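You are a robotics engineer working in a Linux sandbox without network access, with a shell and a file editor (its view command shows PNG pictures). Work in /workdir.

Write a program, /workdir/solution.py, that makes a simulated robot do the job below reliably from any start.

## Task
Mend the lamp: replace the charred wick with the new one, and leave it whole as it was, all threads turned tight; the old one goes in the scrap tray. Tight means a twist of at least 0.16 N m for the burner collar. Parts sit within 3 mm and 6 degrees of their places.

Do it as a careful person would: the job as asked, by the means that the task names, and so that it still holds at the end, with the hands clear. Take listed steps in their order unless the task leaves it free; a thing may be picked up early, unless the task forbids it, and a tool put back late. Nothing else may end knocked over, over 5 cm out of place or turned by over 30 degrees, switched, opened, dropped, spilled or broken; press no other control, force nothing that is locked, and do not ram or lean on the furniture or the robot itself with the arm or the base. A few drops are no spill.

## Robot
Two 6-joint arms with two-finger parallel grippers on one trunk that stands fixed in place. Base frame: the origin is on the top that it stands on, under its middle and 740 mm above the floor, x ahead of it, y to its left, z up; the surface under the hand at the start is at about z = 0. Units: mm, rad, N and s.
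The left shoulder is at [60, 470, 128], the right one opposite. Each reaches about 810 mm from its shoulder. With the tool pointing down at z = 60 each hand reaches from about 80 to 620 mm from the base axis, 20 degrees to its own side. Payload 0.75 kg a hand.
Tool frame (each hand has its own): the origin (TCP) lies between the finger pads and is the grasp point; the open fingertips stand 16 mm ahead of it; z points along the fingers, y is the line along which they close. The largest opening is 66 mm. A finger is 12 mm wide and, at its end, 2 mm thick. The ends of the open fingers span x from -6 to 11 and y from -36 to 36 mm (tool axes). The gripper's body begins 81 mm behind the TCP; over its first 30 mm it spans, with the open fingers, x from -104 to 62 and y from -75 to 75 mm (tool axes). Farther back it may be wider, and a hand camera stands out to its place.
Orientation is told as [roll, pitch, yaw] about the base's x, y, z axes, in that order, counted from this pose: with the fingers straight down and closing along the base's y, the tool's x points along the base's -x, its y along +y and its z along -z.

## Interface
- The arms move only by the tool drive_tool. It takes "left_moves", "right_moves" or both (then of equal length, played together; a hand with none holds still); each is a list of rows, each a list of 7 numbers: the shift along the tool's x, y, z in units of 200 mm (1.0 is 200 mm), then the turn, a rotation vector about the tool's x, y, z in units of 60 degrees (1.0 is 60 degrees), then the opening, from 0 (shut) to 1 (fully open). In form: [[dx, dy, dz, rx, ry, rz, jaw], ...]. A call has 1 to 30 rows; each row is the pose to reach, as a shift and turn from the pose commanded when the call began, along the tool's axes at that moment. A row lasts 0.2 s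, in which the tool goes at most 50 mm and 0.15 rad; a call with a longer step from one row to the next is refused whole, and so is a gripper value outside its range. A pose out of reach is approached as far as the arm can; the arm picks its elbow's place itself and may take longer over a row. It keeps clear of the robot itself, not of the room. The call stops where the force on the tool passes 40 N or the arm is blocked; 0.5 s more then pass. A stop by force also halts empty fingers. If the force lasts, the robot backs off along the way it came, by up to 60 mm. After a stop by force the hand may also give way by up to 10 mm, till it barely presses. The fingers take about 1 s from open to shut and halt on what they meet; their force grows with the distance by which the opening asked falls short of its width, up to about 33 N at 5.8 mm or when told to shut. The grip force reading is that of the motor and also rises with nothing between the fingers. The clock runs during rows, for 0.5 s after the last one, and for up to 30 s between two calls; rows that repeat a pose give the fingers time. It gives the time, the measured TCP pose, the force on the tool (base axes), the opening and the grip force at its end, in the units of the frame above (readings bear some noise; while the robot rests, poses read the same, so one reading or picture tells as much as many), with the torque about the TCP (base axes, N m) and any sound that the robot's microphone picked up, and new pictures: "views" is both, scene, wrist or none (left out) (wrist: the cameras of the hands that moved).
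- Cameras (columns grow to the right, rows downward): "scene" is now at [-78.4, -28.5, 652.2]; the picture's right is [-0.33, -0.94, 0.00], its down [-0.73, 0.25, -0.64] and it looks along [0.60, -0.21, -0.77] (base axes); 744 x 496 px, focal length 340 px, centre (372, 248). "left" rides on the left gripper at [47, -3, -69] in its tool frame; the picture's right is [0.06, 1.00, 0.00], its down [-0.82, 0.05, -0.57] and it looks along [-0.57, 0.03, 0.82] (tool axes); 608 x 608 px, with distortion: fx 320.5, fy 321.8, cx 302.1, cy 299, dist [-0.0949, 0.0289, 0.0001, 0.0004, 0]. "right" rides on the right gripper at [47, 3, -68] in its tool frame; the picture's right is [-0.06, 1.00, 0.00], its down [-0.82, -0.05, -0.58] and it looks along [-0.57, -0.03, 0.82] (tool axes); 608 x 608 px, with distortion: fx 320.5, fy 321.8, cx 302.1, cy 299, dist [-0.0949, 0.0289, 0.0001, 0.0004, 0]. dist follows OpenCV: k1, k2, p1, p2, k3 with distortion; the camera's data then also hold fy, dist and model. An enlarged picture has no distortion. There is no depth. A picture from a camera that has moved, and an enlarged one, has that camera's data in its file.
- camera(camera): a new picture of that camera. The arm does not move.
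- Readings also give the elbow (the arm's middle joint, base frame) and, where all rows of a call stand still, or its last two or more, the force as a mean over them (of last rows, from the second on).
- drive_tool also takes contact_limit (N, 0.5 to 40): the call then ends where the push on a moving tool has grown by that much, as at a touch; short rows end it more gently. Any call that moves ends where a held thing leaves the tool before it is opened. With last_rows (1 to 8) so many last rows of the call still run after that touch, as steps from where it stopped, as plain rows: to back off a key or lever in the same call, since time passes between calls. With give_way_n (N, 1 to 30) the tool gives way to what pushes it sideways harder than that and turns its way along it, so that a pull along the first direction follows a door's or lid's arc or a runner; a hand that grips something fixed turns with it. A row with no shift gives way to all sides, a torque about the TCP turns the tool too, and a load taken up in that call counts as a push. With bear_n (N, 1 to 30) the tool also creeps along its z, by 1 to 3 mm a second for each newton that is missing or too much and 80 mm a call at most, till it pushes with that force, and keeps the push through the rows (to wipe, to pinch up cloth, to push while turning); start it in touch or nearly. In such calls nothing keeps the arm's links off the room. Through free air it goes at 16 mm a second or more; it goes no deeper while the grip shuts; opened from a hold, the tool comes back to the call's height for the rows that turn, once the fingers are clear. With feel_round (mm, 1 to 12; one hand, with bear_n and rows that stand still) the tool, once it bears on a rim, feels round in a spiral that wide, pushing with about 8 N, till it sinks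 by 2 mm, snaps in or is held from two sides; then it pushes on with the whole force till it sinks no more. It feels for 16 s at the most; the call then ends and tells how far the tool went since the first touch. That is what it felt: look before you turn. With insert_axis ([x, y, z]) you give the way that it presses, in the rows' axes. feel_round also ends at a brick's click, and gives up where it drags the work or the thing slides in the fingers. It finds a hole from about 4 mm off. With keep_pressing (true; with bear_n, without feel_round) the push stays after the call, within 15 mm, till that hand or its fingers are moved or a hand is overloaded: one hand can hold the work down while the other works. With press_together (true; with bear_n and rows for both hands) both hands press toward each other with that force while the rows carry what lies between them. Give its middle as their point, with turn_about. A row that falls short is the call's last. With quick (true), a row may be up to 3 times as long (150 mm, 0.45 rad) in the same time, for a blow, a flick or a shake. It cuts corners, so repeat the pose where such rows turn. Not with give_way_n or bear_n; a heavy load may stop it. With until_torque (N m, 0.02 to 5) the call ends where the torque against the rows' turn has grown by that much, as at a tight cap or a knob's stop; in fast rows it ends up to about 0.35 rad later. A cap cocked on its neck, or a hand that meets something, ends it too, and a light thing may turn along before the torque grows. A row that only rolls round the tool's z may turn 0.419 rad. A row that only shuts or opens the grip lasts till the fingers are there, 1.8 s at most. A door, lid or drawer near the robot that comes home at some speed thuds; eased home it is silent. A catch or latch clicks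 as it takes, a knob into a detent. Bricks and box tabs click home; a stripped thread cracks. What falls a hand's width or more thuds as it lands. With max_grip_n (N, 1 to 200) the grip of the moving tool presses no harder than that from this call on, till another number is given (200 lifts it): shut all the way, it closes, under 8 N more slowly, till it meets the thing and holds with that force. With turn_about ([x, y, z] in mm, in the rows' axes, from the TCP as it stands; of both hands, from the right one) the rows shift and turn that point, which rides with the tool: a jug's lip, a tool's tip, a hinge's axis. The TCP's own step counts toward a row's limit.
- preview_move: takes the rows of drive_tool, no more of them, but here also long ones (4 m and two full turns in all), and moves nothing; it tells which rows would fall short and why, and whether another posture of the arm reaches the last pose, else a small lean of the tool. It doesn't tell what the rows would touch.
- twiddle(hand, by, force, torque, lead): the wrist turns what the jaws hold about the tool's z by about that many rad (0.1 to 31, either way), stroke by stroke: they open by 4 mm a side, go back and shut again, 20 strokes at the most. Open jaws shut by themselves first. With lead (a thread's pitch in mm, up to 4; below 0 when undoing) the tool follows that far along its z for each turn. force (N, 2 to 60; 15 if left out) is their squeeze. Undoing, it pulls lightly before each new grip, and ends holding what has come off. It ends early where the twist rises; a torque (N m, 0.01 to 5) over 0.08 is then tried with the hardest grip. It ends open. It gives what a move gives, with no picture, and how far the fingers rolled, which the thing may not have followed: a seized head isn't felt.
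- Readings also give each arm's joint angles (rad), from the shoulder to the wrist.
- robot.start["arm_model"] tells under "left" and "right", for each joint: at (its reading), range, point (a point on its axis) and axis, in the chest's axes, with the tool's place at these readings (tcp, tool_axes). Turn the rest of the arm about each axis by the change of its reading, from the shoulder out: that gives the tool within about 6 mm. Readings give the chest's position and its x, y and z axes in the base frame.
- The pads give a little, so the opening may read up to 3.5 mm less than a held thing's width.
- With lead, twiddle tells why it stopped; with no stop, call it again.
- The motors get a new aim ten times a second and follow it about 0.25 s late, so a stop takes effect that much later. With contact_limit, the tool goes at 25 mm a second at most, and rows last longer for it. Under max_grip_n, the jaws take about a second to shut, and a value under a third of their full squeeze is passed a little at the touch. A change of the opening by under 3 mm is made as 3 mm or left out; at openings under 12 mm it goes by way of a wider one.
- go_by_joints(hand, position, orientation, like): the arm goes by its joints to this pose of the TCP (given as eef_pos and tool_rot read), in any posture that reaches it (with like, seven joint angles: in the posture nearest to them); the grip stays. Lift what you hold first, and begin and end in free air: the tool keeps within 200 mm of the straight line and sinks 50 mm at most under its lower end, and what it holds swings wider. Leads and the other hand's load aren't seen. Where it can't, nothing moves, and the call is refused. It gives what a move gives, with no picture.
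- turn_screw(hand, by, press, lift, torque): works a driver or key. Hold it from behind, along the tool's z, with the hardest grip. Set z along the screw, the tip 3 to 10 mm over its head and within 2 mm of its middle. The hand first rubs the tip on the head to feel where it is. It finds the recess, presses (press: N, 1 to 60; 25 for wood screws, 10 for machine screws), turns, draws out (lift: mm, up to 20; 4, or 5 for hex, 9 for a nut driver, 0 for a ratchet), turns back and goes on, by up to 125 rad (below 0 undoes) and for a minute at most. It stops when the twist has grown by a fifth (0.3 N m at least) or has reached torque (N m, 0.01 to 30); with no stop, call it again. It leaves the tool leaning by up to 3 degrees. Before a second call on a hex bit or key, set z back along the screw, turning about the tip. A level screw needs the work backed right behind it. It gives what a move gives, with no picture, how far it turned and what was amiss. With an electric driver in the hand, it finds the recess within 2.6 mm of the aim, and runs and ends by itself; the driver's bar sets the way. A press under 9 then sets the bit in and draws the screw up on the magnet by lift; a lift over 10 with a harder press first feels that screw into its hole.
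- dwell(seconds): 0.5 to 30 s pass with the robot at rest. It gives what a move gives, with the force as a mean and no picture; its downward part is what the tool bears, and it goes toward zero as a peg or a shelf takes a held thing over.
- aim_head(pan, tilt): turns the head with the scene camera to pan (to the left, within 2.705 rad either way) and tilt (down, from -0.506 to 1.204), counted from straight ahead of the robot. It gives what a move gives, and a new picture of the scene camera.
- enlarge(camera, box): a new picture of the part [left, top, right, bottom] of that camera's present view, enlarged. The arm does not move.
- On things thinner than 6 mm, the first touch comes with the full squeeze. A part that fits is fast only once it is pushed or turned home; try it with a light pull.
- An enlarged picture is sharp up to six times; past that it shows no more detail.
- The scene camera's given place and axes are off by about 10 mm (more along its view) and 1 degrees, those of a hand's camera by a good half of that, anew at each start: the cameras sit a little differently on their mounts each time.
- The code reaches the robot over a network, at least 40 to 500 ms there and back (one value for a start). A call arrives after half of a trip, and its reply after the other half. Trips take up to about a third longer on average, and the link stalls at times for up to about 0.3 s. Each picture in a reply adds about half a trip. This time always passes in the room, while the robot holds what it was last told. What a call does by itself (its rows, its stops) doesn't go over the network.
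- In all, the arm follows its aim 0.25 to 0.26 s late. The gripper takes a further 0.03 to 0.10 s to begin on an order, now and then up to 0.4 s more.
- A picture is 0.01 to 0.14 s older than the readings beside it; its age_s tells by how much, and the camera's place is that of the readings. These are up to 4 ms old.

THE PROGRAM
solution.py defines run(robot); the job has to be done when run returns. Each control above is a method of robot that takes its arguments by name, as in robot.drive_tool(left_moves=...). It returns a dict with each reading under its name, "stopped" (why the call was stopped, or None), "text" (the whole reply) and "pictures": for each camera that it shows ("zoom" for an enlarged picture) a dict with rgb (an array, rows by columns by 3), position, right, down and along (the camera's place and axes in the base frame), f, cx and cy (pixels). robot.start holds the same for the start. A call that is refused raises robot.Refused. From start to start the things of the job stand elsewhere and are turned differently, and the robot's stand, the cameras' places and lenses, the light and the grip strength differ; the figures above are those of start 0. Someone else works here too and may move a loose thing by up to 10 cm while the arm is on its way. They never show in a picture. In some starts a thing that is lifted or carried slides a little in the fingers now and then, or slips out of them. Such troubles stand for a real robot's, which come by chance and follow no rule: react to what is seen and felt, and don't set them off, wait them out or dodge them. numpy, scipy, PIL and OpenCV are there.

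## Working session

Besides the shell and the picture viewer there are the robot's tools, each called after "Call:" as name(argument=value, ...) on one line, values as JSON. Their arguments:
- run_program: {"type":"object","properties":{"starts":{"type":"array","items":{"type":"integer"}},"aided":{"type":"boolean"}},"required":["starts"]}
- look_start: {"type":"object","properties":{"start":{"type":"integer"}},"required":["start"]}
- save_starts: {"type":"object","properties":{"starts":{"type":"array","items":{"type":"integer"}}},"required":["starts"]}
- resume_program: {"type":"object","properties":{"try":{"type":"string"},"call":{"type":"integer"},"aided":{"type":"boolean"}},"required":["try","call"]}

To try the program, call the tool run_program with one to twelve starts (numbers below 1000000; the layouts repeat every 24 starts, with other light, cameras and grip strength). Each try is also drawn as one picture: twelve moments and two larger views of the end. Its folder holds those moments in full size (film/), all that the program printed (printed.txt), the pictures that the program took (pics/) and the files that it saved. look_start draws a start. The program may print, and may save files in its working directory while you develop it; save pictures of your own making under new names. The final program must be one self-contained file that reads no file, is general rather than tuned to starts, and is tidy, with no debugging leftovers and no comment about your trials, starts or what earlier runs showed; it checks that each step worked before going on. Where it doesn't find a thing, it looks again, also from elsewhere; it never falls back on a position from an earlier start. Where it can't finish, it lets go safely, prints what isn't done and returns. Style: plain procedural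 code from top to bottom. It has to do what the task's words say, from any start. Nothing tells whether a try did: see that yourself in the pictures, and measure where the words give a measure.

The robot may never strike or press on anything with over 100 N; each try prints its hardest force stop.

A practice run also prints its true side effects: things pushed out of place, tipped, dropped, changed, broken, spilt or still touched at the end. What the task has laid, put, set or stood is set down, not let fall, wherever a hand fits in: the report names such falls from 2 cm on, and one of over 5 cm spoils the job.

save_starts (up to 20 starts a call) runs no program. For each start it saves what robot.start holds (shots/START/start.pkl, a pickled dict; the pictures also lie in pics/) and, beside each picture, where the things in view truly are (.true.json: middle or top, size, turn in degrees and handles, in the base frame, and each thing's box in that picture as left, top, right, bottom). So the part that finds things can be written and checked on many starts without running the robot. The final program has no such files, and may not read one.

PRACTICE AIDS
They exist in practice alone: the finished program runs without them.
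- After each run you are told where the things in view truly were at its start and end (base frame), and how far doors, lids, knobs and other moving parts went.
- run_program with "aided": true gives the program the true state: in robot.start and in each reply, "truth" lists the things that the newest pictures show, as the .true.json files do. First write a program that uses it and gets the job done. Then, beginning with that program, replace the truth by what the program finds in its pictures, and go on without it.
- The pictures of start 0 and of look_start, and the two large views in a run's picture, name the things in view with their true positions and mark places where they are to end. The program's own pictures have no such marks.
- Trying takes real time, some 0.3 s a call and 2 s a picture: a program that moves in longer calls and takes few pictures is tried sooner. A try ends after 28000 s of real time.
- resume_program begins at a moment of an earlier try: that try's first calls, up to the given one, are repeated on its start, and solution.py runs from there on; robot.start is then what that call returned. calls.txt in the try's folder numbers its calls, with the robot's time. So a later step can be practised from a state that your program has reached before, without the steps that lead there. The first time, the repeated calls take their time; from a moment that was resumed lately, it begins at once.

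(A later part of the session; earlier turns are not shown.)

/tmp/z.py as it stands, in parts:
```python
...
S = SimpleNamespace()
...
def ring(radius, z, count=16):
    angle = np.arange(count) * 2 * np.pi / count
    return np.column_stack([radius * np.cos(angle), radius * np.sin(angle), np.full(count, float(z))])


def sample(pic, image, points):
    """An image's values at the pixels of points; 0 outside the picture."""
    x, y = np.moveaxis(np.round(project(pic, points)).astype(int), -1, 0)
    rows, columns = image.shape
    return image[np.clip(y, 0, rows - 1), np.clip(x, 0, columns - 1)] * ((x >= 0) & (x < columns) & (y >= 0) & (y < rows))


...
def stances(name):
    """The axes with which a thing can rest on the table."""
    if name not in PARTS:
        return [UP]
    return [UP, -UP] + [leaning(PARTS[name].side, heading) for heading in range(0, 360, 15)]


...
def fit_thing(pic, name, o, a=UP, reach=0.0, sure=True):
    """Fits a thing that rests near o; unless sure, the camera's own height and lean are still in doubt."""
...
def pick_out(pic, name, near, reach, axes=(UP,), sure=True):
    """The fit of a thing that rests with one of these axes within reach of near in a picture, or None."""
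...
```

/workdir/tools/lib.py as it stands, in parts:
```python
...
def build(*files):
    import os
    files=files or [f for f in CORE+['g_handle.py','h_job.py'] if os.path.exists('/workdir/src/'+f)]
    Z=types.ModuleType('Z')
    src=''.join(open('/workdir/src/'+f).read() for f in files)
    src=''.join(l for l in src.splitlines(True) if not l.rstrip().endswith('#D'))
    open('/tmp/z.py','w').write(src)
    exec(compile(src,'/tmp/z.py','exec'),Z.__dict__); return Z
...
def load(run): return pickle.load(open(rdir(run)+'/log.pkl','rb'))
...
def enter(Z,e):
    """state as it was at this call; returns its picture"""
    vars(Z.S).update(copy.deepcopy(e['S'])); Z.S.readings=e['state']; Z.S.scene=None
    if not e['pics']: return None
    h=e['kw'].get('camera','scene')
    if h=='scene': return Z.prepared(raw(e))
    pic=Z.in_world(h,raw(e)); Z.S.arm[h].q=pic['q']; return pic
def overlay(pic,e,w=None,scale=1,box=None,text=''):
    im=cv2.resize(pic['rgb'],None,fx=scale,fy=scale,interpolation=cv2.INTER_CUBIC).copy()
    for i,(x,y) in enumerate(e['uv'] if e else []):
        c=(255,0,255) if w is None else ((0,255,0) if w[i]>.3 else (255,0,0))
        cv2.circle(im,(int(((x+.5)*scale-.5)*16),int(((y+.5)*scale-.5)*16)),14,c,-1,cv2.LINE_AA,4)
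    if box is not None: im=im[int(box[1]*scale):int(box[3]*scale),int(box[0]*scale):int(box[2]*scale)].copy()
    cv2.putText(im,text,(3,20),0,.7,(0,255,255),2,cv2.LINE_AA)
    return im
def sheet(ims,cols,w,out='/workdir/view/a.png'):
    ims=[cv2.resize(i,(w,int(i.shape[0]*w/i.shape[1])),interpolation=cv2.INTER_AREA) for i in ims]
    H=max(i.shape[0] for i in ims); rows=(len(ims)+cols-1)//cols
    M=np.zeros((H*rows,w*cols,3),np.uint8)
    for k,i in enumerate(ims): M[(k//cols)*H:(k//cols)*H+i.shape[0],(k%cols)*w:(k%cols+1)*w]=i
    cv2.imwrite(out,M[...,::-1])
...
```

```bash
cd /workdir; cat src/g_handle.py
```

```text
# ---------------------------------------------------------------- choosing hands, grips and places

def planned_grip(name, pitch, stance=UP):
    """A part's origin and axis in the tool frame when it is gripped so that the hand has this pitch once it is upright."""
    height, girth = PARTS[name].holds[round(lean(stance) / 90)]
    a = posture("left", UP, pitch).T @ UP
    return SimpleNamespace(o=np.array([float(name != "collar"), 0.0, GRIP_DEPTH]) - a * height, a=a, height=height,
                           girth=girth, opening=min(FULL_OPEN, girth + 26))


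def hold_pose(hand, grip, o, spin, a=UP):
    """The tool's pose at which a part in this grip has its origin at o and its axis along a."""
    axes = posture(hand, o, 0, spin)
    axes = swing_onto(axes @ grip.a, a) @ axes
    return o - axes @ grip.o, axes


def make_site(host, o, a, name):
    """A pose for a part, with its host and the height of what it has to be lifted over."""
    return SimpleNamespace(host=host, o=o, a=a, top=top_of(host, name) if host else 30.0)


def site_on(host, name):
    return make_site(host, S.things[host].o + UP * seat_of(name, host), UP, name)


def present_site(name):
    return make_site(S.things[name].on, *pose_of(name), name)


def over(site, name, grip):
    """The origin of a part above a site at which it is clear, and so are empty fingers that are to take it."""
    low, high = site.o[2] + np.array(extent(name, site.a))
    fingertips = (site.o + site.a * grip.height)[2] - GRIP_DEPTH
    return site.o + UP * (HOVER + max(site.top - low, max(site.top, high) - fingertips))


def spin_at(hand, name, grip, site, least=6.0):
    """The spin at which a hand has most room to work at a site, or None if it has less than the least."""
    best, balls, obstacles = (least, None), hand_balls(grip.opening), bodies(name, site.host)
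    along = heading_of(site.a) - heading_of(outward(hand, site.o))
    spins = SPINS + WIDE_SPINS * (lean(grip.a, -UP) > 35 or least == TIGHT_ROOM)
    for spin in spins if upright(site.a) or upright(-site.a) else (along % 360 - 180, (along + 180) % 360 - 180):
        poses = [hold_pose(hand, grip, o, spin, site.a) for o in (site.o - 5 * UP, over(site, name, grip) + 3 * UP)]
        if body_height(poses[0]) > 5 and all(reachable(hand, *pose) for pose in poses):
            room = min(22, *(clearance(hand, pose, balls, obstacles) for pose in poses))
            if room > least:
                best = max(best, (least + (room - least) / (1 + abs(spin) / 400), spin), key=lambda choice: choice[0])
            if room >= 22:
                break
    return best[1]


def ways_to_take(name, site, least=6.0, dips=DIPS):
    """The hands and grips that can take a part from a site, the best first.

    A part that is not upright is taken with the hand dipped toward its top, which leaves less to turn.
    """
    angle, pitches = lean(site.a), []
    if angle < 45:
        pitches += PARTS[name].pitches
    if not upright(site.a):
        pitches += [side * (angle - dip) for dip in dips for side in (1, -1) if dip < angle]
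    grips = [planned_grip(name, pitch, site.a) for pitch in pitches]
    return [(hand, grip) for grip in grips for hand in sorted(HANDS, key=lambda hand: hand != S.main)
            if spin_at(hand, name, grip, site, least) is not None]


def free_places(name, hands):
    """Bare places on the table with room round them, the handiest for these hands first."""
    places = S.bare[on_table(S.bare, 70)]
    cost = np.linalg.norm(places - S.things["lamp"].o, axis=1)
    for hand in hands:
        reach = np.linalg.norm((places - SHOULDER[hand])[:, :2], axis=1)
        cost += 2 * np.maximum(reach - 430, 0) + 4 * np.maximum(300 - reach, 0)
    for shape, o, _ in bodies(name):
        least = OBSTACLE_RADIUS.get(shape, SHAPES[shape].radius) + SHAPES[shape_of(name)].radius + 30
        wanted = 250 if "chimney" in (name, shape) and o[2] < 50 else least + 60
        away = np.linalg.norm((places - o)[:, :2], axis=1)
        cost += np.where(away < least, np.inf, 5 * np.maximum(wanted - away, 0))
    cost += 5 * np.maximum(170 - np.linalg.norm(places, axis=1), 0)
    found = []
    while len(found) < 24 and len(cost) and np.isfinite(cost.min()):
        found.append(places[cost.argmin()])
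        cost[np.linalg.norm(places - found[-1], axis=1) < 35] = np.inf
    return found


def settled(name, o, a):
    """The pose in which a part comes to rest when it is let go on the table."""
    if lean(a) < 60:
        return at(o, 0), UP
    side = leaning(PARTS[name].side, heading_of(a))
    return resting(name, o + a * SHAPES[shape_of(name)].top / 2, side), side


def is_ready(name, site):
    """Whether a part can go to its goal from a site; only the spreader, which can't stand, does so from its side."""
    return lean(site.a) < (100 if name == "spreader" else 45)


def ways_to_goal(name, ways, goal):
    return [(hand, grip) for hand, grip in ways
            if lean(grip.a, -UP) < 55 and spin_at(hand, name, grip, site_on(goal, name)) is not None]


def can_go_on(name, site, goal):
    """Whether a part that is let go at a table site can be taken from there, and to its goal if that comes next."""
    site = make_site(None, *settled(name, site.o, site.a), name)
    ways = ways_to_take(name, site, dips=DIPS[:2])
    return bool(ways_to_goal(name, ways, goal) if goal and is_ready(name, site) else ways)


def plan_to_table(name, ways, goal):
    """One of the ways to hold a part, and the table site at which it is let go as nearly upright as can be."""
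    places = free_places(name, {hand for hand, _ in ways[:1]} | set(HANDS if goal else ()))
    for angle in (*PARTS[name].leans, *(PARTS[name].side + np.array([0, 14, 28]))):
        for place in places:
            for a in [leaning(angle, heading) for heading in range(0, 360, 30)] if angle else [UP]:
                site = make_site(None, resting(name, place, a), a, name)
                way = next((way for way in ways if spin_at(way[0], name, way[1], site) is not None), None)
                if way and can_go_on(name, site, goal):
                    return *way, site
    raise Trouble(f"no hand can carry the {name} to the {goal or 'table'}")


def plan_carry(name, goal):
    """Who takes a part, in what grip and where to: to its goal, or to the table to stand it up or to change hands."""
    source = present_site(name)
    ways = ways_to_take(name, source) or ways_to_take(name, source, TIGHT_ROOM)
    direct = goal and is_ready(name, source) and ways_to_goal(name, ways, goal)
    return (*direct[0], site_on(goal, name)) if direct else plan_to_table(name, ways[:6], goal)


# ---------------------------------------------------------------- picking and placing

def approach(hand, name, grip, host):
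    """Brings the hand over a part, or with the part over its seat on a host, till that shows right below it."""
    for _ in range(5):
        site, before = site_on(host, name) if held(hand) else present_site(name), S.things[host].o
        spin = spin_at(hand, name, grip, site)
        spin = spin_at(hand, name, grip, site, TIGHT_ROOM) if spin is None else spin
        if spin is None:
            raise Trouble(f"the {hand} hand can't get at the {host}")
        take_turn(hand)
        travel(hand, hold_pose(hand, grip, over(site, name, grip), spin, site.a))
        pic = find(hand, host)
        if pic is None and host == name:
            raise Trouble(f"the {name} is not where it was")
        if pic is None:
            search(host)
        elif gap(before, S.things[host].o) < 15:
            return spin, pic
    raise Trouble(f"the {host} keeps moving")


def fit_held(hand, pic, o, a, slack=(5, 0.5, 5), tilt=(0.7, 5)):
    """Fits the held part in the tool frame, where it can hardly move but along the pads."""
    name, (p, axes) = held(hand), pic["tool"]
    others = [(shape, axes.T @ (origin - p), axes.T @ axis) for shape, origin, axis in bodies(name)]
    return refine(placed(pic, *S.arm[hand].mount), [(shape_of(name), 0.0)], o, a, others, slack, tilt)


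def refit_held(hand, pic, fit):
    """The best of a fit of the held part and of others in which it has slid or swung between the pads."""
    height = S.things[held(hand)].height
    middle, axis = fit.o + fit.a * height, fit.a
    for angle in np.radians([0, 9, -9, 18, -18]):
        for slide in ((0, 0, 0), (0, 0, 4), (0, 0, -4), (0, 0, 9), (4, 0, 0), (-4, 0, 0)):
            a = turn([0, angle, 0]) @ axis
            other = fit_held(hand, pic, middle + slide - a * height, a)
            fit = other if other.quality > fit.quality + 0.05 else fit
    return fit


def check_load(hand, pic):
    """Makes sure that the part is still between the fingers, and notes it if it has slid there."""
    name = held(hand)
    thing, seen = S.things[name], S.things[name].seen
    if width(hand) < min(3.0, thing.girth / 2):
        raise Trouble(f"the {name} slipped out")
    fit = fit_held(hand, pic, seen.o, seen.a)
    if fit.quality < 0.8 * seen.quality:
        fit = refit_held(hand, pic, fit)
    slid = np.linalg.norm(fit.o - seen.o) > 1.2 or lean(fit.a, seen.a) > 2.0
    say('load',name,'q %.2f/%.2f'%(fit.quality,seen.quality),fit.o-seen.o,'%.1f'%lean(fit.a,seen.a),'SLID'*bool(slid),'w',width(hand),pose_of(name)[0],tr(name)) #D
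    if slid and fit.quality > 0.55 * seen.quality:
        thing.o, thing.a, thing.seen = thing.o + fit.o - seen.o, swing_onto(seen.a, fit.a) @ thing.a, fit


def lower_onto(hand, name, grip, spin, above=22.0):
    """Lowers the open fingers round a part, looking on the way; returns the last picture."""
    for attempt in range(9):
        o, a = pose_of(name)
        move(hand, hold_pose(hand, grip, o + UP * above * (attempt == 0), spin, a), speed=8)
        pic = find(hand, host_of(name), 60)
        if pic is None or gap(o, pose_of(name)[0]) > 15:
            raise Trouble(f"the {name} is no longer under the hand")
        o, a = pose_of(name)
        miss = hold_pose(hand, grip, o, spin, a)[0] - tool(hand)[0]
        say('  miss',miss) #D
        if np.linalg.norm(miss * [1, 1, 0.7]) < 1.0 + 0.2 * attempt:
            return pic
    raise Trouble(f"the fingers didn't get round the {name}")


def close_on(hand, name, grip, force):
    set_jaws(hand, 0, force)
    if abs(width(hand) - grip.girth) > 4:
        raise Trouble(f"the fingers closed to {width(hand):.0f} mm on the {name}")


def take_over(hand, name, grip):
    """Notes how a part that has just been gripped sits in the fingers, which have drawn it to their middle."""
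    pic = look(hand)
    (o, a), (p, axes) = pose_of(name), pic["tool"]
    middle, a = axes.T @ (o + a * grip.height - p) * [1, 0, 1], unit(axes.T @ a * [1, 0, 1])
    S.things[name] = thing = SimpleNamespace(**{**vars(grip), "on": hand, "o": middle - a * grip.height, "a": a})
    fit = fit_held(hand, pic, thing.o, thing.a, (1.5, 1.5, 0.7), 0.4)
    thing.seen = fit_held(hand, pic, fit.o, fit.a)
    other = refit_held(hand, pic, thing.seen)
    say('took',name,'w',width(hand),thing.o,'tight',fit.o-thing.o,'%.1f'%lean(fit.a,thing.a),'q',fit.quality,'loose',thing.seen.o-thing.o,'%.1f'%lean(thing.seen.a,thing.a),'q',thing.seen.quality,other.quality,tr(name)) #D
    if other.quality > fit.quality + 0.1:
        fit = thing.seen = other
    thing.o, thing.a = fit.o, fit.a


def lift_clear(hand, name, top):
    o, a = pose_of(name)
    lift(hand, top + HOVER - o[2] - extent(name, a)[0])
    check_load(hand, look(hand))


def pick(hand, name, grip):
    """Takes a part in a grip and lifts it clear."""
    host, top = host_of(name), present_site(name).top
    calibrate(hand)
    set_jaws(hand, grip.opening)
    spin, pic = approach(hand, name, grip, host)
    thing = S.things[name]
    if host != name and thing.o[:2].any():
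        fit = fit_on_host(pic, name, host, [(thing.o + UP * shift, thing.a) for shift in (0, 3, -3)], 4.0, 6.0)
        if fit is None:
            raise Trouble(f"the {name} is not where it was")
        note_on_host(name, host, fit)
    lower_onto(hand, name, grip, spin)
    if name == "collar" and host == "lamp" and S.things[name].o[2] < THREAD_START + 3:
        unscrew(hand, grip)
    else:
        close_on(hand, name, grip, PARTS[name].force)
        take_over(hand, name, grip)
    lift_clear(hand, name, top)


def line_of(site):
    """The origin from which heights at a site count, the way up there, and the axis that the part is to have."""
    o, a = pose_of(site.host) if site.host else (site.o, UP)
    return o, a, a if site.host else site.a


def height_over(name, site):
    return pose_of(name)[0][2] - line_of(site)[0][2]


def steer(hand, site, height, spin, speed, free=False, aside=0.0):
    """Moves the held part's foot to a height over a site and looks; returns by how much it misses that place."""
    name, (o, up, a) = held(hand), line_of(site)
    shift = aside * unit(at(tool(hand)[1][:, 0], 0))
    move(hand, hold_pose(hand, S.things[name], o + up * height + shift, spin, a), speed, free)
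    pic = look(hand)
    fit = site.host in HOSTS and best_of(site.host, [fit_thing(pic, site.host, S.things[site.host].o)])
    say('host',fit and fit.quality,fit and fit.o-S.things[site.host].o,fit and lean(fit.a)) #D
    if fit:
        S.things[site.host].o, S.things[site.host].a = fit.o, fit.a
    check_load(hand, pic)
    o, up, _ = line_of(site)
    st(hand,'steer',name,height,'miss',pose_of(name)[0] - (o + up * height + shift)) #D
    return pose_of(name)[0] - (o + up * height + shift)


def descend(hand, site, height, spin):
    """Lowers the held part along a host's axis in short steps."""
    start = height_over(held(hand), site)
    for level in np.linspace(start, height, int(np.ceil((start - height) / 13)) + 1)[1:] if start > height + 1 else ():
        if steer(hand, site, level, spin, 4)[2] > 4:
            raise Trouble(f"the {held(hand)} sticks on its way down")


def thread(hand, site, entry, spin):
    """Gets the held part's foot past an entry, trying a little to either side where it meets a rim."""
    for aside in (0, 0, 1, -1, 2, -2, 3, -3):
        for attempt in range(5):
            miss = steer(hand, site, entry + 4.5, spin, 5, True, aside)
            if np.linalg.norm(miss[:2]) < 0.6 + 0.1 * attempt and miss[2] < 3:
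                break
        if steer(hand, site, entry - 4.5, spin, 2.5, aside=aside)[2] < 2.2:
            return
        say('RIM',held(hand),entry,aside) #D
        lift(hand, 4, speed=3)
    raise Trouble(f"the {held(hand)} doesn't go onto the {site.host}")


def set_down(hand, site, seat, spin):
    """Lowers the held part till it bears on something; on a host that has to be near the height of its seat."""
    name, before = held(hand), np.inf
    for depth in (-5, -2, *range(0, 11 if site.host in HOSTS else 25, 2)):
        short = steer(hand, site, seat - depth, spin, 2.5 if depth > -5 else 5)[2]
        height = height_over(name, site)
        if short > 1.6 and height > before - 0.8 and (short > 3.5 or height < seat + 2):
            follow(hand, [S.arm[hand].q], free=False)
            if abs(height - seat) > (2.5 if site.host in HOSTS else 8 if site.host else 25):
                raise Trouble(f"the {name} bears on something {height - seat:.0f} mm above its place")
            return
        before = height
    raise Trouble(f"the {name} found nothing to stand on")


def let_go(hand, name, grip, site):
    """Opens the fingers, draws them up clear of the part, and checks that it stays at its site."""
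    host, (o, a) = site.host, pose_of(name)
    set_jaws(hand, grip.opening)
    if host in HOSTS:
        add_thing(name, UP * seat_of(name, host), host)
    else:
        origin, axis = settled(name, o, a)
        add_thing(name, origin + UP * TRAY_FLOOR * (host == "tray"), host, axis)
    lift(hand, max(site.top, o[2] + SHAPES[shape_of(name)].top) + HOVER + 16 - tool(hand)[0][2], speed=10)
    pic = find(hand, host_of(name))
    if pic and host in HOSTS:
        fit = fit_on_host(pic, name, host, [(UP * (seat_of(name, host) + rise), UP) for rise in (0, -4, 4, 8)])
        pic = fit and note_on_host(name, host, fit)
    say('PUT',name,host,tr(name),tr('lamp')) #D
    if not pic:
        raise Trouble(f"the {name} doesn't sit as it should on the {host or 'table'}")


def put(hand, name, site):
    """Carries the held part to a site and sets it down there."""
    host, grip = site.host, S.things[name]
    if host:
        spin = approach(hand, name, grip, host)[0]
    else:
        spin = spin_at(hand, name, grip, site, TIGHT_ROOM)
        if spin is None:
            raise Trouble(f"the {hand} hand can't set the {name} down")
        take_turn(hand)
        travel(hand, hold_pose(hand, grip, over(site, name, grip), spin, site.a))
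    check_load(hand, look(hand))
    seat = seat_of(name, host) if host else 0.0
    for entry in {"lamp": PARTS[name].entries, "block": (BLOCK_TOP,)}.get(host, ()):
        descend(hand, site, entry + 10, spin)
        thread(hand, site, entry, spin)
    if host == "lamp":
        descend(hand, site, seat + 10, spin)
    set_down(hand, site, seat, spin)
    let_go(hand, name, grip, site)


def free_hands():
    """After a mishap: sets a part that is still held down on the table, and raises the open hands."""
    for hand in HANDS:
        name = held(hand)
        if name:
            set_jaws(hand, 0)
        if name and width(hand) > 3:
            o = pose_of(name)[0]
            lift_clear(hand, name, max(top_of(host, name) * (gap(o, S.things[host].o) < 100) for host in HOSTS))
            put(hand, name, plan_to_table(name, [(hand, S.things[name])], None)[2])
        elif name:
            o, a = pose_of(name)
            add_thing(name, o, None, a)
        set_jaws(hand, min(FULL_OPEN, width(hand) + 26) if width(hand) > 3 else FULL_OPEN)
        lift(hand, 280 - tool(hand)[0][2], speed=10)


def in_the_way(name):
    """Another part that stands on the table so that no hand can take this one, or None."""
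    site = present_site(name)
    for other in [] if ways_to_take(name, site) else [part for part in PARTS if part != name]:
        if other in S.things and S.things[other].on is None and upright(S.things[other].a):
            thing = S.things.pop(other)
            ways, S.things[other] = ways_to_take(name, site), thing
            if ways and ways_to_take(other, present_site(other)):
                return other
    return None


def bring(name, goal):
    """Takes a part to the lamp, the block, the tray or (None) a free place on the table, through any mishaps."""
    trouble = None
    for _ in range(12):
        try:
            if trouble:
                free_hands()
                locate(name)
            trouble = None
            if S.things[name].on == goal == "tray":
                return
            other = in_the_way(name)
            if other:
                bring(other, None)
            hand, grip, site = plan_carry(name, goal)
            say('PLAN',name,goal,hand,round(lean(grip.a,-UP)),site.host,site.o,round(lean(site.a))) #D
            pick(hand, name, grip)
            put(hand, name, site)
            if site.host == goal and upright(S.things[name].a):
                return
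        except Trouble as error:
            say('TROUBLE',error) #D
            trouble = error
    raise trouble or Trouble(f"the {name} doesn't get to the {goal or 'table'}")


# ---------------------------------------------------------------- the collar's thread

def spin_of(hand):
    return -SIDE[hand] * np.degrees(S.arm[hand].q[5] + S.arm[hand].errors[5])


def roll(hand, degrees, step=19.0):
    """Turns the wrist alone, anticlockwise from above; returns the twist against it in N m."""
    learn_lead(hand)
    arm, count = S.arm[hand], int(abs(degrees) / step) + 1
    change = -SIDE[hand] * np.radians(degrees) * np.eye(6)[5]
    send(hand, [arm.aim + change * (k + 1) / count for k in range(count)] + [arm.aim + change])
    return -np.sign(degrees) * S.readings[hand + "_torque"][2]


def roll_until(hand, steps, limit):
    """Rolls by steps till the twist reaches a limit; returns the twists that were felt."""
    twists = []
    for step in steps:
        twists.append(roll(hand, step, 11))
        st(hand,'roll',step,twists[-1]) #D
        if twists[-1] > limit:
            break
    return twists


def collar_height(pic, guesses):
    fit = fit_on_host(pic, "collar", "lamp", [(UP * height, UP) for height in guesses])
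    if fit is None:
        raise Trouble("the collar is not on the lamp's neck")
    return fit.o[2]


def grip_collar(hand, grip, spin, force):
    """Takes a new hold of the collar's ring with the wrist at a spin; returns how far the collar is above its seat."""
    collar, seat = S.things["collar"], PARTS["collar"].seat
    set_jaws(hand, FULL_OPEN)
    roll(hand, spin - spin_of(hand))
    height = collar_height(lower_onto(hand, "collar", grip, spin, 0), (seat, seat + 2.5, THREAD_START))
    collar.o = UP * np.clip(height, seat, THREAD_START)
    close_on(hand, "collar", grip, force)
    return height - seat


def comes_off(hand):
    """Tries the gripped collar with a light pull."""
    pose = tool(hand)
    lift(hand, 6, speed=2)
    pic = find(hand, "lamp", 40)
    height = collar_height(pic, THREAD_START + np.array([-2, 1, 4, 7])) if pic else 0.0
    st(hand,'pull',height,tr('lamp')) #D
    if height > THREAD_START + 2:
        S.things["collar"].o = UP * height
        return True
    move(hand, pose, speed=2, free=False)
    return False


def unscrew(hand, grip):
    """Turns the collar till it comes free, and ends holding it."""
    height = S.things["collar"].o[2] - PARTS["collar"].seat
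    for _ in range(14):
        firm = height < 0.7
        height = grip_collar(hand, grip, -STROKE / 2, 33 if firm else PARTS["collar"].force)
        if height > 3.9 and comes_off(hand):
            return take_over(hand, "collar", grip)
        roll_until(hand, [4] * 5 + [20 if firm else 40] * int((STROKE - 20) / (20 if firm else 40)), STUCK + firm / 4)
        roll(hand, -2)
    raise Trouble("the collar doesn't come off its thread")


def screw_down():
    """Turns the collar down its thread with a light grip and then, by small steps, tight."""
    ways = ways_to_take("collar", present_site("collar")) or ways_to_take("collar", present_site("collar"), TIGHT_ROOM)
    if not ways:
        raise Trouble("no hand can get at the collar")
    (hand, grip), snug = ways[0], False
    set_jaws(hand, FULL_OPEN)
    lower_onto(hand, "collar", grip, approach(hand, "collar", grip, "lamp")[0])
    for _ in range(16):
        if not snug:
            grip_collar(hand, grip, STROKE / 2, 12)
            snug = roll_until(hand, [-20] * int(STROKE / 20), SNUG)[-1] > SNUG
            continue
        height = grip_collar(hand, grip, 20, 33)
        twists = roll_until(hand, [-1.5] * 26, TIGHT)
        roll(hand, 2)
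        say('TIGHT',height,np.array(twists)*100,tr('collar'),tr('lamp')) #D
        snug = twists[-1] > TIGHT or min(twists[-12:]) > SNUG + 0.08
        if snug and height > 1.5:
            raise Trouble("the collar binds above its seat")
        if snug:
            set_jaws(hand, FULL_OPEN)
            S.things["collar"].o = UP * PARTS["collar"].seat
            return lift(hand, 80, speed=10)
    raise Trouble("the collar doesn't get tight")


def tighten():
    """Screws the collar down; if that goes wrong twice running, sets it on anew."""
    for attempt in range(4):
        try:
            return screw_down()
        except Trouble as error:
            say('TROUBLE',error) #D
            trouble = error
        free_hands()
        locate("collar")
        if attempt % 2 or S.things["collar"].on != "lamp" or S.things["collar"].o[:2].any():
            bring("collar", "lamp")
    raise trouble
```

```bash
cd /workdir; cat src/h_job.py src/dev.py src/ex.py src/x4.py; cat tools/rep.sh tools/ed.py tools/state.py tools/v.py
```

```text
# ---------------------------------------------------------------- the job

STEPS = [
    ("take the chimney off", "chimney", None),
    ("take the gallery off", "gallery", None),
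    ("stand the flame spreader in its block", "spreader", "block"),
    ("unscrew the collar", "collar", None),
    ("put the charred wick in the scrap tray", "old wick", "tray"),
    ("put the new wick on", "new wick", "lamp"),
    ("screw the collar on tight", "collar", "lamp"),
    ("put the flame spreader back", "spreader", "lamp"),
    ("put the gallery back", "gallery", "lamp"),
    ("put the chimney back", "chimney", "lamp"),
]


def clear_away():
    """Leaves both hands empty and at rest, as far as that can be done safely."""
    for _ in range(3):
        try:
            free_hands()
            for hand in HANDS:
                rest(hand)
            return
        except Trouble as trouble:
            print(f"While clearing away: {trouble}.")


def run(robot):
    S.robot, S.readings, S.arm, S.things, S.leaflet = robot, robot.start, {}, {}, None
    to_do = list(STEPS)
    try:
        for hand in HANDS:
            set_up_arm(hand)
            calibrate_mount(hand)
        survey()
        while to_do:
            _, name, goal = to_do[0]
            bring(name, goal)
            if (name, goal) == ("collar", "lamp"):
                tighten()
            to_do.pop(0)
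    except Trouble as trouble:
        print(f"Stopped: {trouble}. Not done: {'; '.join(step[0] for step in to_do)}.")
    else:
        print("The lamp has its new wick and is whole again; the charred wick is in the scrap tray.")
    if len(S.arm) == len(HANDS):
        clear_away()


import pickle
LOG=[]; TRUTH={}; TAG=['']; OUT=[]
_command=command
def note_truth(r):
    for t in r.get('truth') or []:
        if 'centre' in t: TRUTH[t['name']]=t
def snap():
    import copy
    return copy.deepcopy({k:v for k,v in vars(S).items() if k not in ('robot','readings','scene')})
def command(name,**kw):
    before=snap()
    r=_command(name,**kw); note_truth(r)
    pics={c:dict(p,rgb=cv2.imencode('.jpg',p['rgb'],[1,97,cv2.IMWRITE_JPEG_SAMPLING_FACTOR,cv2.IMWRITE_JPEG_SAMPLING_FACTOR_444])[1]) for c,p in r.get('pictures',{}).items() if 'rgb' in p}
    import sys
    f=sys._getframe(1); chain=[]
    while f and f.f_code.co_name!='run': chain.append(f.f_code.co_name); f=f.f_back
    LOG.append(dict(name=name,tag=TAG[0],chain='<'.join(chain),kw=kw,text=r.get('text'),pics=pics,state={k:v for k,v in S.readings.items() if k not in('pictures','text','truth')},truth=dict(TRUTH),S=before))
    if r.get('stopped'): say('STOPPED',name,r['stopped'])
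    if r.get('sound') or r.get('sounds'): say('SOUND',r.get('sound'),r.get('sounds'))
    return r
def say(*a):
    np.set_printoptions(suppress=True,precision=2,linewidth=200)
    OUT.append('[%d %.0fs] '%(len(LOG),S.readings['t'])+' '.join(('%.2f'%x if isinstance(x,float) else str(x.round(1)).replace('  ',' ') if isinstance(x,np.ndarray) else str(x)) for x in a))
def save():
    pickle.dump(LOG,open('log.pkl','wb')); open('say.txt','w').write('\n'.join(OUT)+'\n')
    pickle.dump(dict(S=snap(),state={k:v for k,v in S.readings.items() if k not in('pictures','text','truth')},truth=TRUTH),open('end.pkl','wb'))
NAMES={'lamp':'oil lamp base','tray':'scrap tray','block':'spreader block','new wick':'new wick','old wick':'charred wick','chimney':'glass chimney','gallery':'chimney gallery','collar':'burner collar','spreader':'flame spreader'}
def T(n):
    t=TRUTH.get(NAMES[n])
    return np.full(3,np.nan) if t is None else np.array([*t['centre'][:2],t['foot_top_z'][0]],float)
def tr(n):
    t=TRUTH.get(NAMES[n]); return '' if t is None else 'true %s y%d t%d'%(T(n).astype(int),t['yaw'],t['tilt'])
def st(h,*tag):
    r=S.readings; q=S.arm[h].q
    say(*tag,tool(h)[0],'F',np.array(r[h+'_wrist_force']),'Tz',r[h+'_torque'][2],'spin %.1f lag %.0f'%(np.degrees(q[5])*SIDE[h],1000*(S.arm[h].aim[5]-q[5])*SIDE[h]),'w',r[h+'_grip_width'],r[h+'_finger_force'])


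job=run
def run(robot):
    try: note_truth(robot.start); job(robot)
    except Exception:
        import traceback; say(traceback.format_exc()); print(traceback.format_exc()[-300:])
    save()
def job(robot):
    restore(robot); hand,name='left','collar'; site=site_on('lamp',name); th=S.things[name]; rng=np.random.default_rng(0)
    set_jaws(hand,0,33); check_load(hand,look(hand))
    off=np.array([0.33,0.5,0])
    def go(h,shift,speed,free=False,tilt=0):
        o,up,a=line_of(site); x=unit(at(tool(hand)[1][:,0],0)); a=turn(np.radians(tilt)*np.cross(UP,x))@a
        pv=14*up-14*a
        move(hand,hold_pose(hand,th,o+up*h+off+shift*x+pv,0,a),speed,free); return see(h,shift)
    def see(h,shift):
        pic=look(hand); fit=fit_thing(pic,'lamp',S.things['lamp'].o); S.things['lamp'].o,S.things['lamp'].a=fit.o,fit.a; check_load(hand,pic)
        o,up,a=line_of(site); x=unit(at(tool(hand)[1][:,0],0)); c,ca=pose_of(name); d=c+14*ca-14*up-(o+up*h+off+shift*x)
        return np.array([d@x,d@np.cross(UP,x),d[2]])
    for k in range(30):
        mode='ABC'[k%3]; tilt=5 if mode=='C' else 0; sh=1.0 if mode=='C' else 0
        for attempt in range(4):
            m=go(130,sh,5,True,tilt)
            if np.linalg.norm(m[:2])<0.6+0.15*attempt and abs(m[2])<2: break
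        out=[m]; res='fail'; before=999
        for h in (126,124,122.5):
            m=go(h,sh,2.5,tilt=tilt); out.append(m+[0,0,h-126])
            if h+m[2]<124.2: res='direct'; break
            if m[2]>1.4 and h+m[2]<127: break
        if res=='fail' and mode!='A':
            arm=S.arm[hand]
            if mode=='C':
                m=go(123.5,-1.5,1.5,tilt=tilt); out.append(m+[-1.5,0,-2.5])
                if 123.5+m[2]<124.2: res='hook'
            if res=='fail':
                e=np.eye(6)[5]*(0.25 if mode=='B' else 0.1)
                send(hand,[arm.aim+e,arm.aim+e,arm.aim-e,arm.aim-e,arm.aim+e,arm.aim-e,arm.aim,arm.aim]); m=see(126,0); out.append(m)
                if m[2]>-1.8: m=go(123,0,2,tilt=0)+[0,0,-3]; out.append(m)
                if m[2]<-1.8: res='wiggle'
        say('RES',mode,res,*out,'pivot %.1f'%lean(th.a,-UP),tr('new wick'),S.things['lamp'].o)
        lift(hand,max(2,131-height_over(name,site)),3); check_load(hand,look(hand))
#!/bin/bash
# rep.sh RUN : the notable lines of a run
for d in /workdir/runs/$1*; do echo "== $(basename $d) rims $(grep -c RIM $d/say.txt) slid $(grep -c SLID $d/say.txt)"; grep -E "TROUBLE|STOPPED|SOUND|RIM|sees|Error|${2:-XXXX}" $d/say.txt | grep -v "TROUBLE the .* arm was stopped" | sed -e 's/drive_tool stopped in//' -e 's/; the commanded pose is now the measured one//' | cut -c1-190 | head -${3:-24}; done
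def sub(f,a,b,n=1):
    s=open('/workdir/src/'+f).read(); assert s.count(a)>=1,(f,a); open('/workdir/src/'+f,'w').write(s.replace(a,b) if n==0 else s.replace(a,b,n))
def between(f,a,b,new):
    s=open('/workdir/src/'+f).read(); i=s.index(a); j=s.index(b,i) if b else len(s); open('/workdir/src/'+f,'w').write(s[:i]+new+s[j:])
"""state.py RUN K -> src/resume.py: restore(robot) gives the program's state after call K"""
from lib import *
import base64,zlib
L=load(sys.argv[1]); k=int(sys.argv[2]); st=L[k]['S']
for t in st['things'].values():
    if hasattr(t,'seen'): t.seen=types.SimpleNamespace(o=t.seen.o,a=t.seen.a,quality=t.seen.quality)
for a in st['arm'].values():
    if a.lesson is not None and len(a.lesson)!=3: a.lesson=None
blob=base64.b64encode(zlib.compress(pickle.dumps((st,L[k-1]['state'],L[k-1]['truth'])))).decode()
open('/workdir/src/resume.py','w').write(f'''
def restore(robot):
    import base64,zlib
    st,rd,tr_=pickle.loads(zlib.decompress(base64.b64decode({blob!r})))
    vars(S).update(st); S.robot=robot; S.readings=rd; TRUTH.update(tr_); S.scene=None
''')
print(L[k-1]['name'],L[k-1]['chain'],'| next',L[k]['name'],L[k]['chain'],{n:(t.on,t.o.round(1)) for n,t in st['things'].items() if t.on})
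"""v.py run:k[:name] ... -> pictures at calls with the fit of a thing"""
from lib import *
Z=build(); ims=[]; cache={}
for a in sys.argv[1:]:
    run,k,*n=a.split(':'); L=cache.setdefault(run,None) or load(run); cache[run]=L
    k=int(k)-1
    while not L[k]['pics']: k-=1
    pic=enter(Z,L[k]); f=None
    if n:
        n=n[0].replace('_',' '); t=Z.S.things[n]
        if t.on in Z.HANDS:
            f=Z.fit_held(t.on,pic,t.o,t.a,(5,.5,5),(.7,5))
        else: f=Z.fit_thing(pic,n,t.o)
        print(a,k+1,'q %.2f'%f.quality,f.o-t.o,len(f.weights))
    ims.append(overlay(pic,f and f.edges,f and f.weights,text='%s %d'%(run[-2:],k+1)))
sheet(ims,min(4,len(ims)),480 if len(ims)>2 else 608)
```

```bash
cd /workdir; awk -F'[][ ]' '$2>=196 && $2<=300' runs/021_start36/say.txt | grep -E "roll|pull|on host|TROUBLE|took" | cut -c1-170 | head -70
```

```text
[197 324s] roll 4 0.06 [219.7 86.5 106.5] F [0.3 1.6 0.4] Tz -0.06 spin 103.7 lag -10 w 53.20 16.20
[198 326s] roll 4 0.05 [219.7 86.5 106.5] F [ 1.4 -2.7 0.5] Tz -0.05 spin 99.5 lag -6 w 53.20 15.60
[199 327s] roll 4 0.08 [219.6 86.8 106.2] F [ 1.2 -2.8 -0.5] Tz -0.08 spin 95.7 lag -9 w 53.20 15.80
[200 328s] roll 4 0.05 [219.7 86.4 106.2] F [ 0.7 -1.4 0.3] Tz -0.05 spin 91.9 lag -13 w 53.20 15.80
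[201 329s] roll 4 0.01 [219.7 86.4 106.2] F [-0.2 1.9 -0.4] Tz -0.01 spin 87.4 lag -4 w 53.20 15.90
[202 330s] roll 40 0.06 [219.7 86.5 106.5] F [ 0.8 2. -0.5] Tz -0.06 spin 47.5 lag -6 w 53.00 16.00
[203 332s] roll 40 0.05 [219.7 86.5 106.5] F [ 0.7 0.6 -0.7] Tz -0.05 spin 7.6 lag -8 w 53.00 15.80
[204 334s] roll 40 0.07 [219.5 86.9 106.5] F [ 0.8 -1. -3. ] Tz -0.07 spin -32.2 lag -11 w 53.00 16.30
[205 335s] roll 40 0.03 [219.5 86.9 106.5] F [-0.4 2.5 -0.5] Tz -0.03 spin -72.5 lag -6 w 53.00 15.60
[206 337s] roll 40 0.09 [219.5 86.9 106.5] F [-0.5 1.1 0.2] Tz -0.09 spin -112.5 lag -6 w 53.00 15.70
[211 345s] on host collar 0.73 [ 0.  0. 88.8] lean 0.06 true [207 104  89] y18 t0
[213 348s] roll 4 0.05 [219.5 86.9 106.9] F [ 2.5 -4.6 -0.4] Tz -0.05 spin 103.5 lag -5 w 51.90 16.50
[214 349s] roll 4 0.04 [219.5 86.9 106.9] F [ 2.3 -4.1 2.1] Tz -0.04 spin 99.6 lag -7 w 51.90 16.80
[215 350s] roll 4 0.01 [219.5 86.9 106.9] F [ 2.2 -5.6 1.2] Tz -0.01 spin 95.6 lag -8 w 51.90 16.50
[216 351s] roll 4 0.03 [219.5 86.9 106.9] F [ 2.5 -4.7 1.8] Tz -0.03 spin 91.6 lag -8 w 51.90 17.00
[217 352s] roll 4 0.04 [219.6 86.5 106.9] F [ 1.8 -4.3 1.3] Tz -0.04 spin 87.7 lag -10 w 51.90 17.00
[218 353s] roll 40 0.07 [219.7 86.5 107.7] F [-1.1 -0.3 -0.1] Tz -0.07 spin 47.7 lag -10 w 51.90 16.70
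[219 355s] roll 40 0.01 [219.5 86.8 107.7] F [ 0.9 -1.8 2.1] Tz -0.01 spin 7.7 lag -9 w 51.90 16.40
[220 357s] roll 40 0.03 [219.9 87. 107.7] F [ 0.3 -1.1 -0.3] Tz -0.03 spin -32.2 lag -11 w 51.90 17.00
[221 358s] roll 40 0.11 [219.7 86.5 108.2] F [-0.7 1.5 -0.3] Tz -0.11 spin -72.5 lag -6 w 51.90 16.50
[222 360s] roll 40 0.02 [219.9 87. 108.2] F [-0.2 0.2 -0.2] Tz -0.02 spin -112.6 lag -4 w 51.90 16.50
[227 368s] on host collar 0.73 [-0.1 -0.1 89.7] lean 0.14 true [207 104  90] y-124 t0
[230 372s] pull 0.00 true [207 104   0] y-132 t0 [219.6 85. 114.4] F [ 2.7 -5.7 0.1] Tz 0.00 spin 107.2 lag -1 w 53.40 16.50
[232 376s] roll 4 0.01 [219.4 85.9 110.1] F [ 1.1 -3.  1.5] Tz -0.01 spin 103.4 lag -5 w 52.60 15.50
[233 377s] roll 4 0.02 [220.1 86.2 110.1] F [-0.6 1.9 -1.2] Tz -0.02 spin 99.2 lag -1 w 52.60 15.20
[234 378s] roll 4 -0.00 [219.3 86.1 109.9] F [ 2.4 -3.1 2.1] Tz 0.00 spin 95.3 lag -2 w 52.60 15.20
[235 379s] roll 4 0.09 [220.3 86.7 109.3] F [-0.3 2. -0.5] Tz -0.09 spin 91.8 lag -11 w 52.40 14.90
[236 380s] roll 4 0.14 [219.6 86.4 109.3] F [ 0.2 0.6 -1.3] Tz -0.14 spin 87.9 lag -13 w 52.10 14.10
[237 382s] roll 40 0.39 [219.5 85.8 109.9] F [ 0.4 2.2 -1.9] Tz -0.39 spin 49.4 lag -39 w 53.20 16.30
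[238 384s] roll 40 0.13 [214.1 89.3 108.7] F [-5.1 8.6 0.8] Tz -0.13 spin 8.4 lag -22 w 48.60 16.50
[239 386s] roll 40 0.04 [200.8 85. 108.7] F [-7.3 5.7 -0.4] Tz -0.04 spin -32.6 lag -4 w 39.50 9.70
[240 388s] TROUBLE the left arm was stopped: stopped in row 4 (left hand): the held thing left the tool; the commanded pose is now the measured one
[245 400s] on host collar 0.77 [ 0.1 -0.1 89.1] lean 0.27 true [208  87  90] y-121 t0
[245 400s] on host collar 0.77 [ 0.1 -0.2 89. ] lean 0.28 true [208  87  90] y-121 t0
[270 450s] on host collar 0.76 [-0.  0. 89.5] lean 0.05 true [208  87  90] y-121 t0
[273 454s] on host collar 0.73 [-0.1 -0. 89.4] lean 0.02 true [208  87  90] y-121 t0
[273 454s] pull 89.38 true [208  87   0] y-118 t0 [219.2 69.3 110.9] F [ 0.5 -1.5 -4.8] Tz 0.04 spin 107.5 lag 4 w 53.60 16.30
[275 458s] roll 4 0.08 [219.8 69.5 110.8] F [-0.1 0.5 -0.8] Tz -0.08 spin 104.3 lag -12 w 53.60 17.00
[276 459s] roll 4 0.07 [219.5 69.4 110.8] F [-2.  3.9 -0.7] Tz -0.07 spin 100.1 lag -7 w 53.60 16.60
[277 460s] roll 4 0.04 [219.4 69.4 110.8] F [-0.3 0.3 -0.2] Tz -0.04 spin 96.0 lag -6 w 53.60 16.80
[278 461s] roll 4 0.04 [219.5 69.4 110.8] F [-1.  0.7 0.1] Tz -0.04 spin 92.5 lag -16 w 53.60 17.10
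[279 462s] roll 4 0.06 [219.5 69.2 110.8] F [ 1.2 -2.8 0.1] Tz -0.06 spin 88.4 lag -12 w 53.60 16.50
[280 464s] roll 40 0.04 [219.6 69. 112. ] F [-1.3 1.1 1.2] Tz -0.04 spin 48.1 lag -8 w 53.60 16.60
[281 466s] roll 40 -0.01 [220.6 68.7 112.3] F [-1.2 2.4 -1.7] Tz 0.01 spin 8.0 lag -6 w 53.60 16.00
[282 467s] roll 40 0.03 [221.3 69.2 112. ] F [ 0.4 1.9 -0.7] Tz -0.03 spin -32.1 lag -5 w 53.60 16.50
[283 469s] roll 40 0.03 [221.5 69.9 112. ] F [-0.1 2.5 0.4] Tz -0.03 spin -72.0 lag -7 w 53.60 16.60
[284 471s] roll 40 0.05 [221.3 70.4 111.1] F [-1.8 6. -0.9] Tz -0.05 spin -111.8 lag -10 w 53.60 16.30
[289 478s] on host collar 0.74 [-0.2 -0.2 89.7] lean 0.14 true [207  87  90] y97 t0
[292 482s] on host collar 0.77 [ 0.9 -0.5 96.4] lean 0.38 true [208  87  96] y98 t0
[292 482s] pull 96.35 true [208  87   0] y-118 t0 [221.2 68.5 115.6] F [ 2.1 -7.2 0.3] Tz 0.02 spin 107.5 lag 2 w 53.00 16.50
[293 482s] took collar w 53.00 [-1.4 -0. 18.9] tight [ 0.9 -0.  0.1] 0.3 q 0.77 loose [ 0.9 -0.  0.1] 0.3 q 0.77 0.77 true [208  87  96] y98 t0
```

```bash
cd /workdir; grep -E "sees" runs/021_start3[68]/say.txt | cut -c1-200 | head -14; cat tools/lib.py | head -70
```

```text
runs/021_start36/say.txt:[94 176s] head sees block 0.75 [418.2 249.5  0. ] 0.01 -150.78 true [400 270   0] y-90 t0
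runs/021_start36/say.txt:[99 187s] head sees block 0.77 [418.2 249.5  0. ] 0.01 -154.01 true [400 270   0] y-90 t0
runs/021_start36/say.txt:[251 408s] head sees collar 0.46 [244.3 244.5 32. ] 113.45 39.10 true [208  87  90] y-121 t0
runs/021_start36/say.txt:[255 423s] hand sees collar [260.6 257.8 22.9] left 0.41 [251. 264.3 27.2] 123.04 -27.81 true [208  87  90] y-121 t0
runs/021_start36/say.txt:[418 700s] head sees new wick 0.69 [ 161.2 -101.2  0.1] 0.51 79.53 true [150 -82   0] y-43 t0
runs/021_start36/say.txt:[420 714s] hand sees new wick [ 161.3 -100.9  27.6] left 0.70 [ 164.8 -100.8  -0.9] 0.47 -136.26 true [150 -82   0] y-43 t0
runs/021_start38/say.txt:[103 221s] head sees block 0.73 [357.2 225.7  0. ] 0.01 -150.98 true [350 220   0] y-90 t0
runs/021_start38/say.txt:[108 234s] head sees block 0.73 [357.2 225.7  0. ] 0.01 -149.87 true [350 220   0] y-90 t0
runs/021_start38/say.txt:[113 246s] head sees block 0.72 [357.2 225.7  0. ] 0.01 -150.15 true [350 220   0] y-90 t0
runs/021_start38/say.txt:[118 259s] head sees block 0.74 [357.2 225.7  0. ] 0.01 -150.77 true [350 220   0] y-90 t0
runs/021_start38/say.txt:[123 272s] head sees block 0.72 [357.1 225.7  0. ] 0.01 -149.66 true [350 220   0] y-90 t0
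import sys,pickle,numpy as np,cv2,types,glob,copy
sys.path.insert(0,'/workdir/tools')
np.set_printoptions(suppress=True,precision=2,linewidth=200)
CORE=['a_const.py','a2_shapes.py','b_geom.py','c_see.py','d_arm.py','e_world.py','f_find.py']
def build(*files):
    import os
    files=files or [f for f in CORE+['g_handle.py','h_job.py'] if os.path.exists('/workdir/src/'+f)]
    Z=types.ModuleType('Z')
    src=''.join(open('/workdir/src/'+f).read() for f in files)
    src=''.join(l for l in src.splitlines(True) if not l.rstrip().endswith('#D'))
    open('/tmp/z.py','w').write(src)
    exec(compile(src,'/tmp/z.py','exec'),Z.__dict__); return Z
NAMES={'lamp':'oil lamp base','tray':'scrap tray','block':'spreader block','new wick':'new wick','old wick':'charred wick','chimney':'glass chimney','gallery':'chimney gallery','collar':'burner collar','spreader':'flame spreader'}
def T(e,n):
    t=e['truth'].get(NAMES[n])
    return np.full(3,np.nan) if t is None else np.array([*t['centre'][:2],t['foot_top_z'][0]],float)
def rdir(run): return sorted(glob.glob(f'/workdir/runs/{run}*'))[-1]
def load(run): return pickle.load(open(rdir(run)+'/log.pkl','rb'))
def raw(e):
    c,p=next(iter(e['pics'].items())); return dict(p,rgb=cv2.imdecode(p['rgb'],1)) if p['rgb'].ndim<3 else p
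def enter(Z,e):
    """state as it was at this call; returns its picture"""
    vars(Z.S).update(copy.deepcopy(e['S'])); Z.S.readings=e['state']; Z.S.scene=None
    if not e['pics']: return None
    h=e['kw'].get('camera','scene')
    if h=='scene': return Z.prepared(raw(e))
    pic=Z.in_world(h,raw(e)); Z.S.arm[h].q=pic['q']; return pic
def overlay(pic,e,w=None,scale=1,box=None,text=''):
    im=cv2.resize(pic['rgb'],None,fx=scale,fy=scale,interpolation=cv2.INTER_CUBIC).copy()
    for i,(x,y) in enumerate(e['uv'] if e else []):
        c=(255,0,255) if w is None else ((0,255,0) if w[i]>.3 else (255,0,0))
        cv2.circle(im,(int(((x+.5)*scale-.5)*16),int(((y+.5)*scale-.5)*16)),14,c,-1,cv2.LINE_AA,4)
    if box is not None: im=im[int(box[1]*scale):int(box[3]*scale),int(box[0]*scale):int(box[2]*scale)].copy()
    cv2.putText(im,text,(3,20),0,.7,(0,255,255),2,cv2.LINE_AA)
    return im
def sheet(ims,cols,w,out='/workdir/view/a.png'):
    ims=[cv2.resize(i,(w,int(i.shape[0]*w/i.shape[1])),interpolation=cv2.INTER_AREA) for i in ims]
    H=max(i.shape[0] for i in ims); rows=(len(ims)+cols-1)//cols
    M=np.zeros((H*rows,w*cols,3),np.uint8)
    for k,i in enumerate(ims): M[(k//cols)*H:(k//cols)*H+i.shape[0],(k%cols)*w:(k%cols+1)*w]=i
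    cv2.imwrite(out,M[...,::-1])
def shot(s):
    import json
    th={}
    for c in ('scene','left','right'):
        for t in json.load(open(f'/workdir/shots/{s}/pics/000_{c}.true.json'))['things']:
            if 'centre' in t: th[t['name']]=t
    return pickle.load(open(f'/workdir/shots/{s}/start.pkl','rb')),th
```

```bash
cd /workdir/tools; cat > /tmp/q.py <<'E'
from lib import *
Z=build(); L=load('021_start36'); ims=[]
e=L[254]; pic=enter(Z,e)
print({n:(t.on,t.o.round(0)) for n,t in Z.S.things.items()})
f=Z.pick_out(pic,'collar',np.array([260.6,257.8,22.9]),200,Z.stances('collar'))
print(f.quality,f.o)
ims.append(overlay(pic,f.edges,f.weights,text='36/255'))
L=load('021_start38'); k=97
while not L[k]['pics']: k-=1
print(k,L[k]['chain']); pic=enter(Z,L[k]); ims.append(overlay(pic,None,text='38'))
t=Z.S.things['block']
for r in (0,15,30):
    f=Z.fit_thing(pic,'block',t.o,t.a,r); print(r,f.quality,f.o-t.o)
P=f.o+Z.ring(20,24,8); print(np.array([Z.sample(pic,pic['tint'][...,i],P) for i in range(3)]))
sheet(ims,2,560)
E
PYTHONPATH=. python3 /tmp/q.py
```

```text
Traceback (most recent call last):
  File "/tmp/q.py", line 1, in <module>
    from lib import *
  File "/workdir/tools/lib.py", line 1, in <module>
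    import sys,pickle,numpy as np,cv2,types,glob,copy
ModuleNotFoundError: No module named 'cv2'
```

View /workdir/view/a.png

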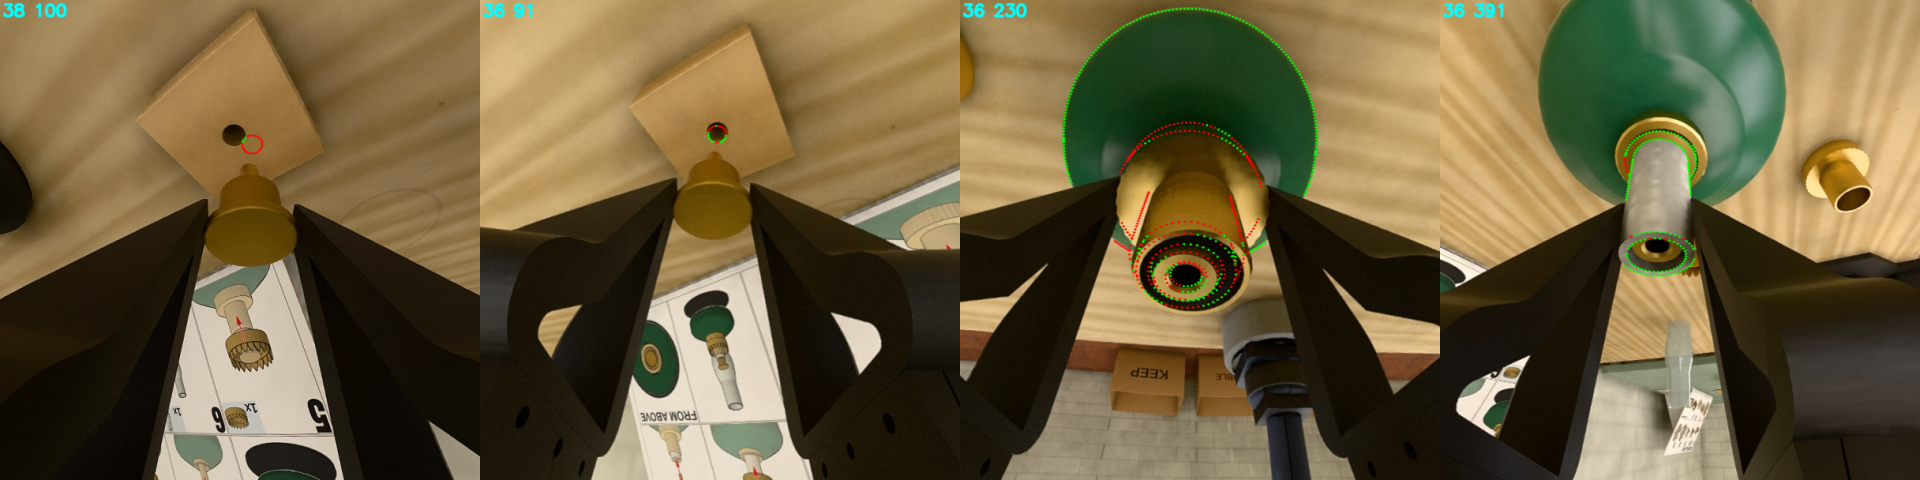

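```bash
cd /workdir/tools; cp /tmp/q.py q.py; python3 q.py
```

```text
{'lamp': (None, array([222.,  69.,  -0.])), 'old wick': ('lamp', array([ 0.,  0., 85.])), 'collar': ('lamp', array([ 0.,  0., 89.])), 'spreader': ('block', array([0., 0., 6.])), 'gallery': (None, array([260., 259.,   1.])), 'chimney': (None, array([362., 499.,   2.])), 'tray': (None, array([ 355., -200.,    0.])), 'block': (None, array([416., 251.,   1.])), 'new wick': (None, array([490., -54.,   0.]))}
0.39898595951911636 [250.77 264.44  27.5 ]
97 look<lift_clear<pick<bring
0 0.0 [0. 0. 0.]
15 0.0 [0. 0. 0.]
30 0.0 [0. 0. 0.]
[[ 0.  0.  0.  0.  0.  0.  0.  0.]
 [ 0.  0.  0.  0.  0.  0.  0.  0.]
 [-0. -0. -0. -0. -0. -0. -0. -0.]]
```

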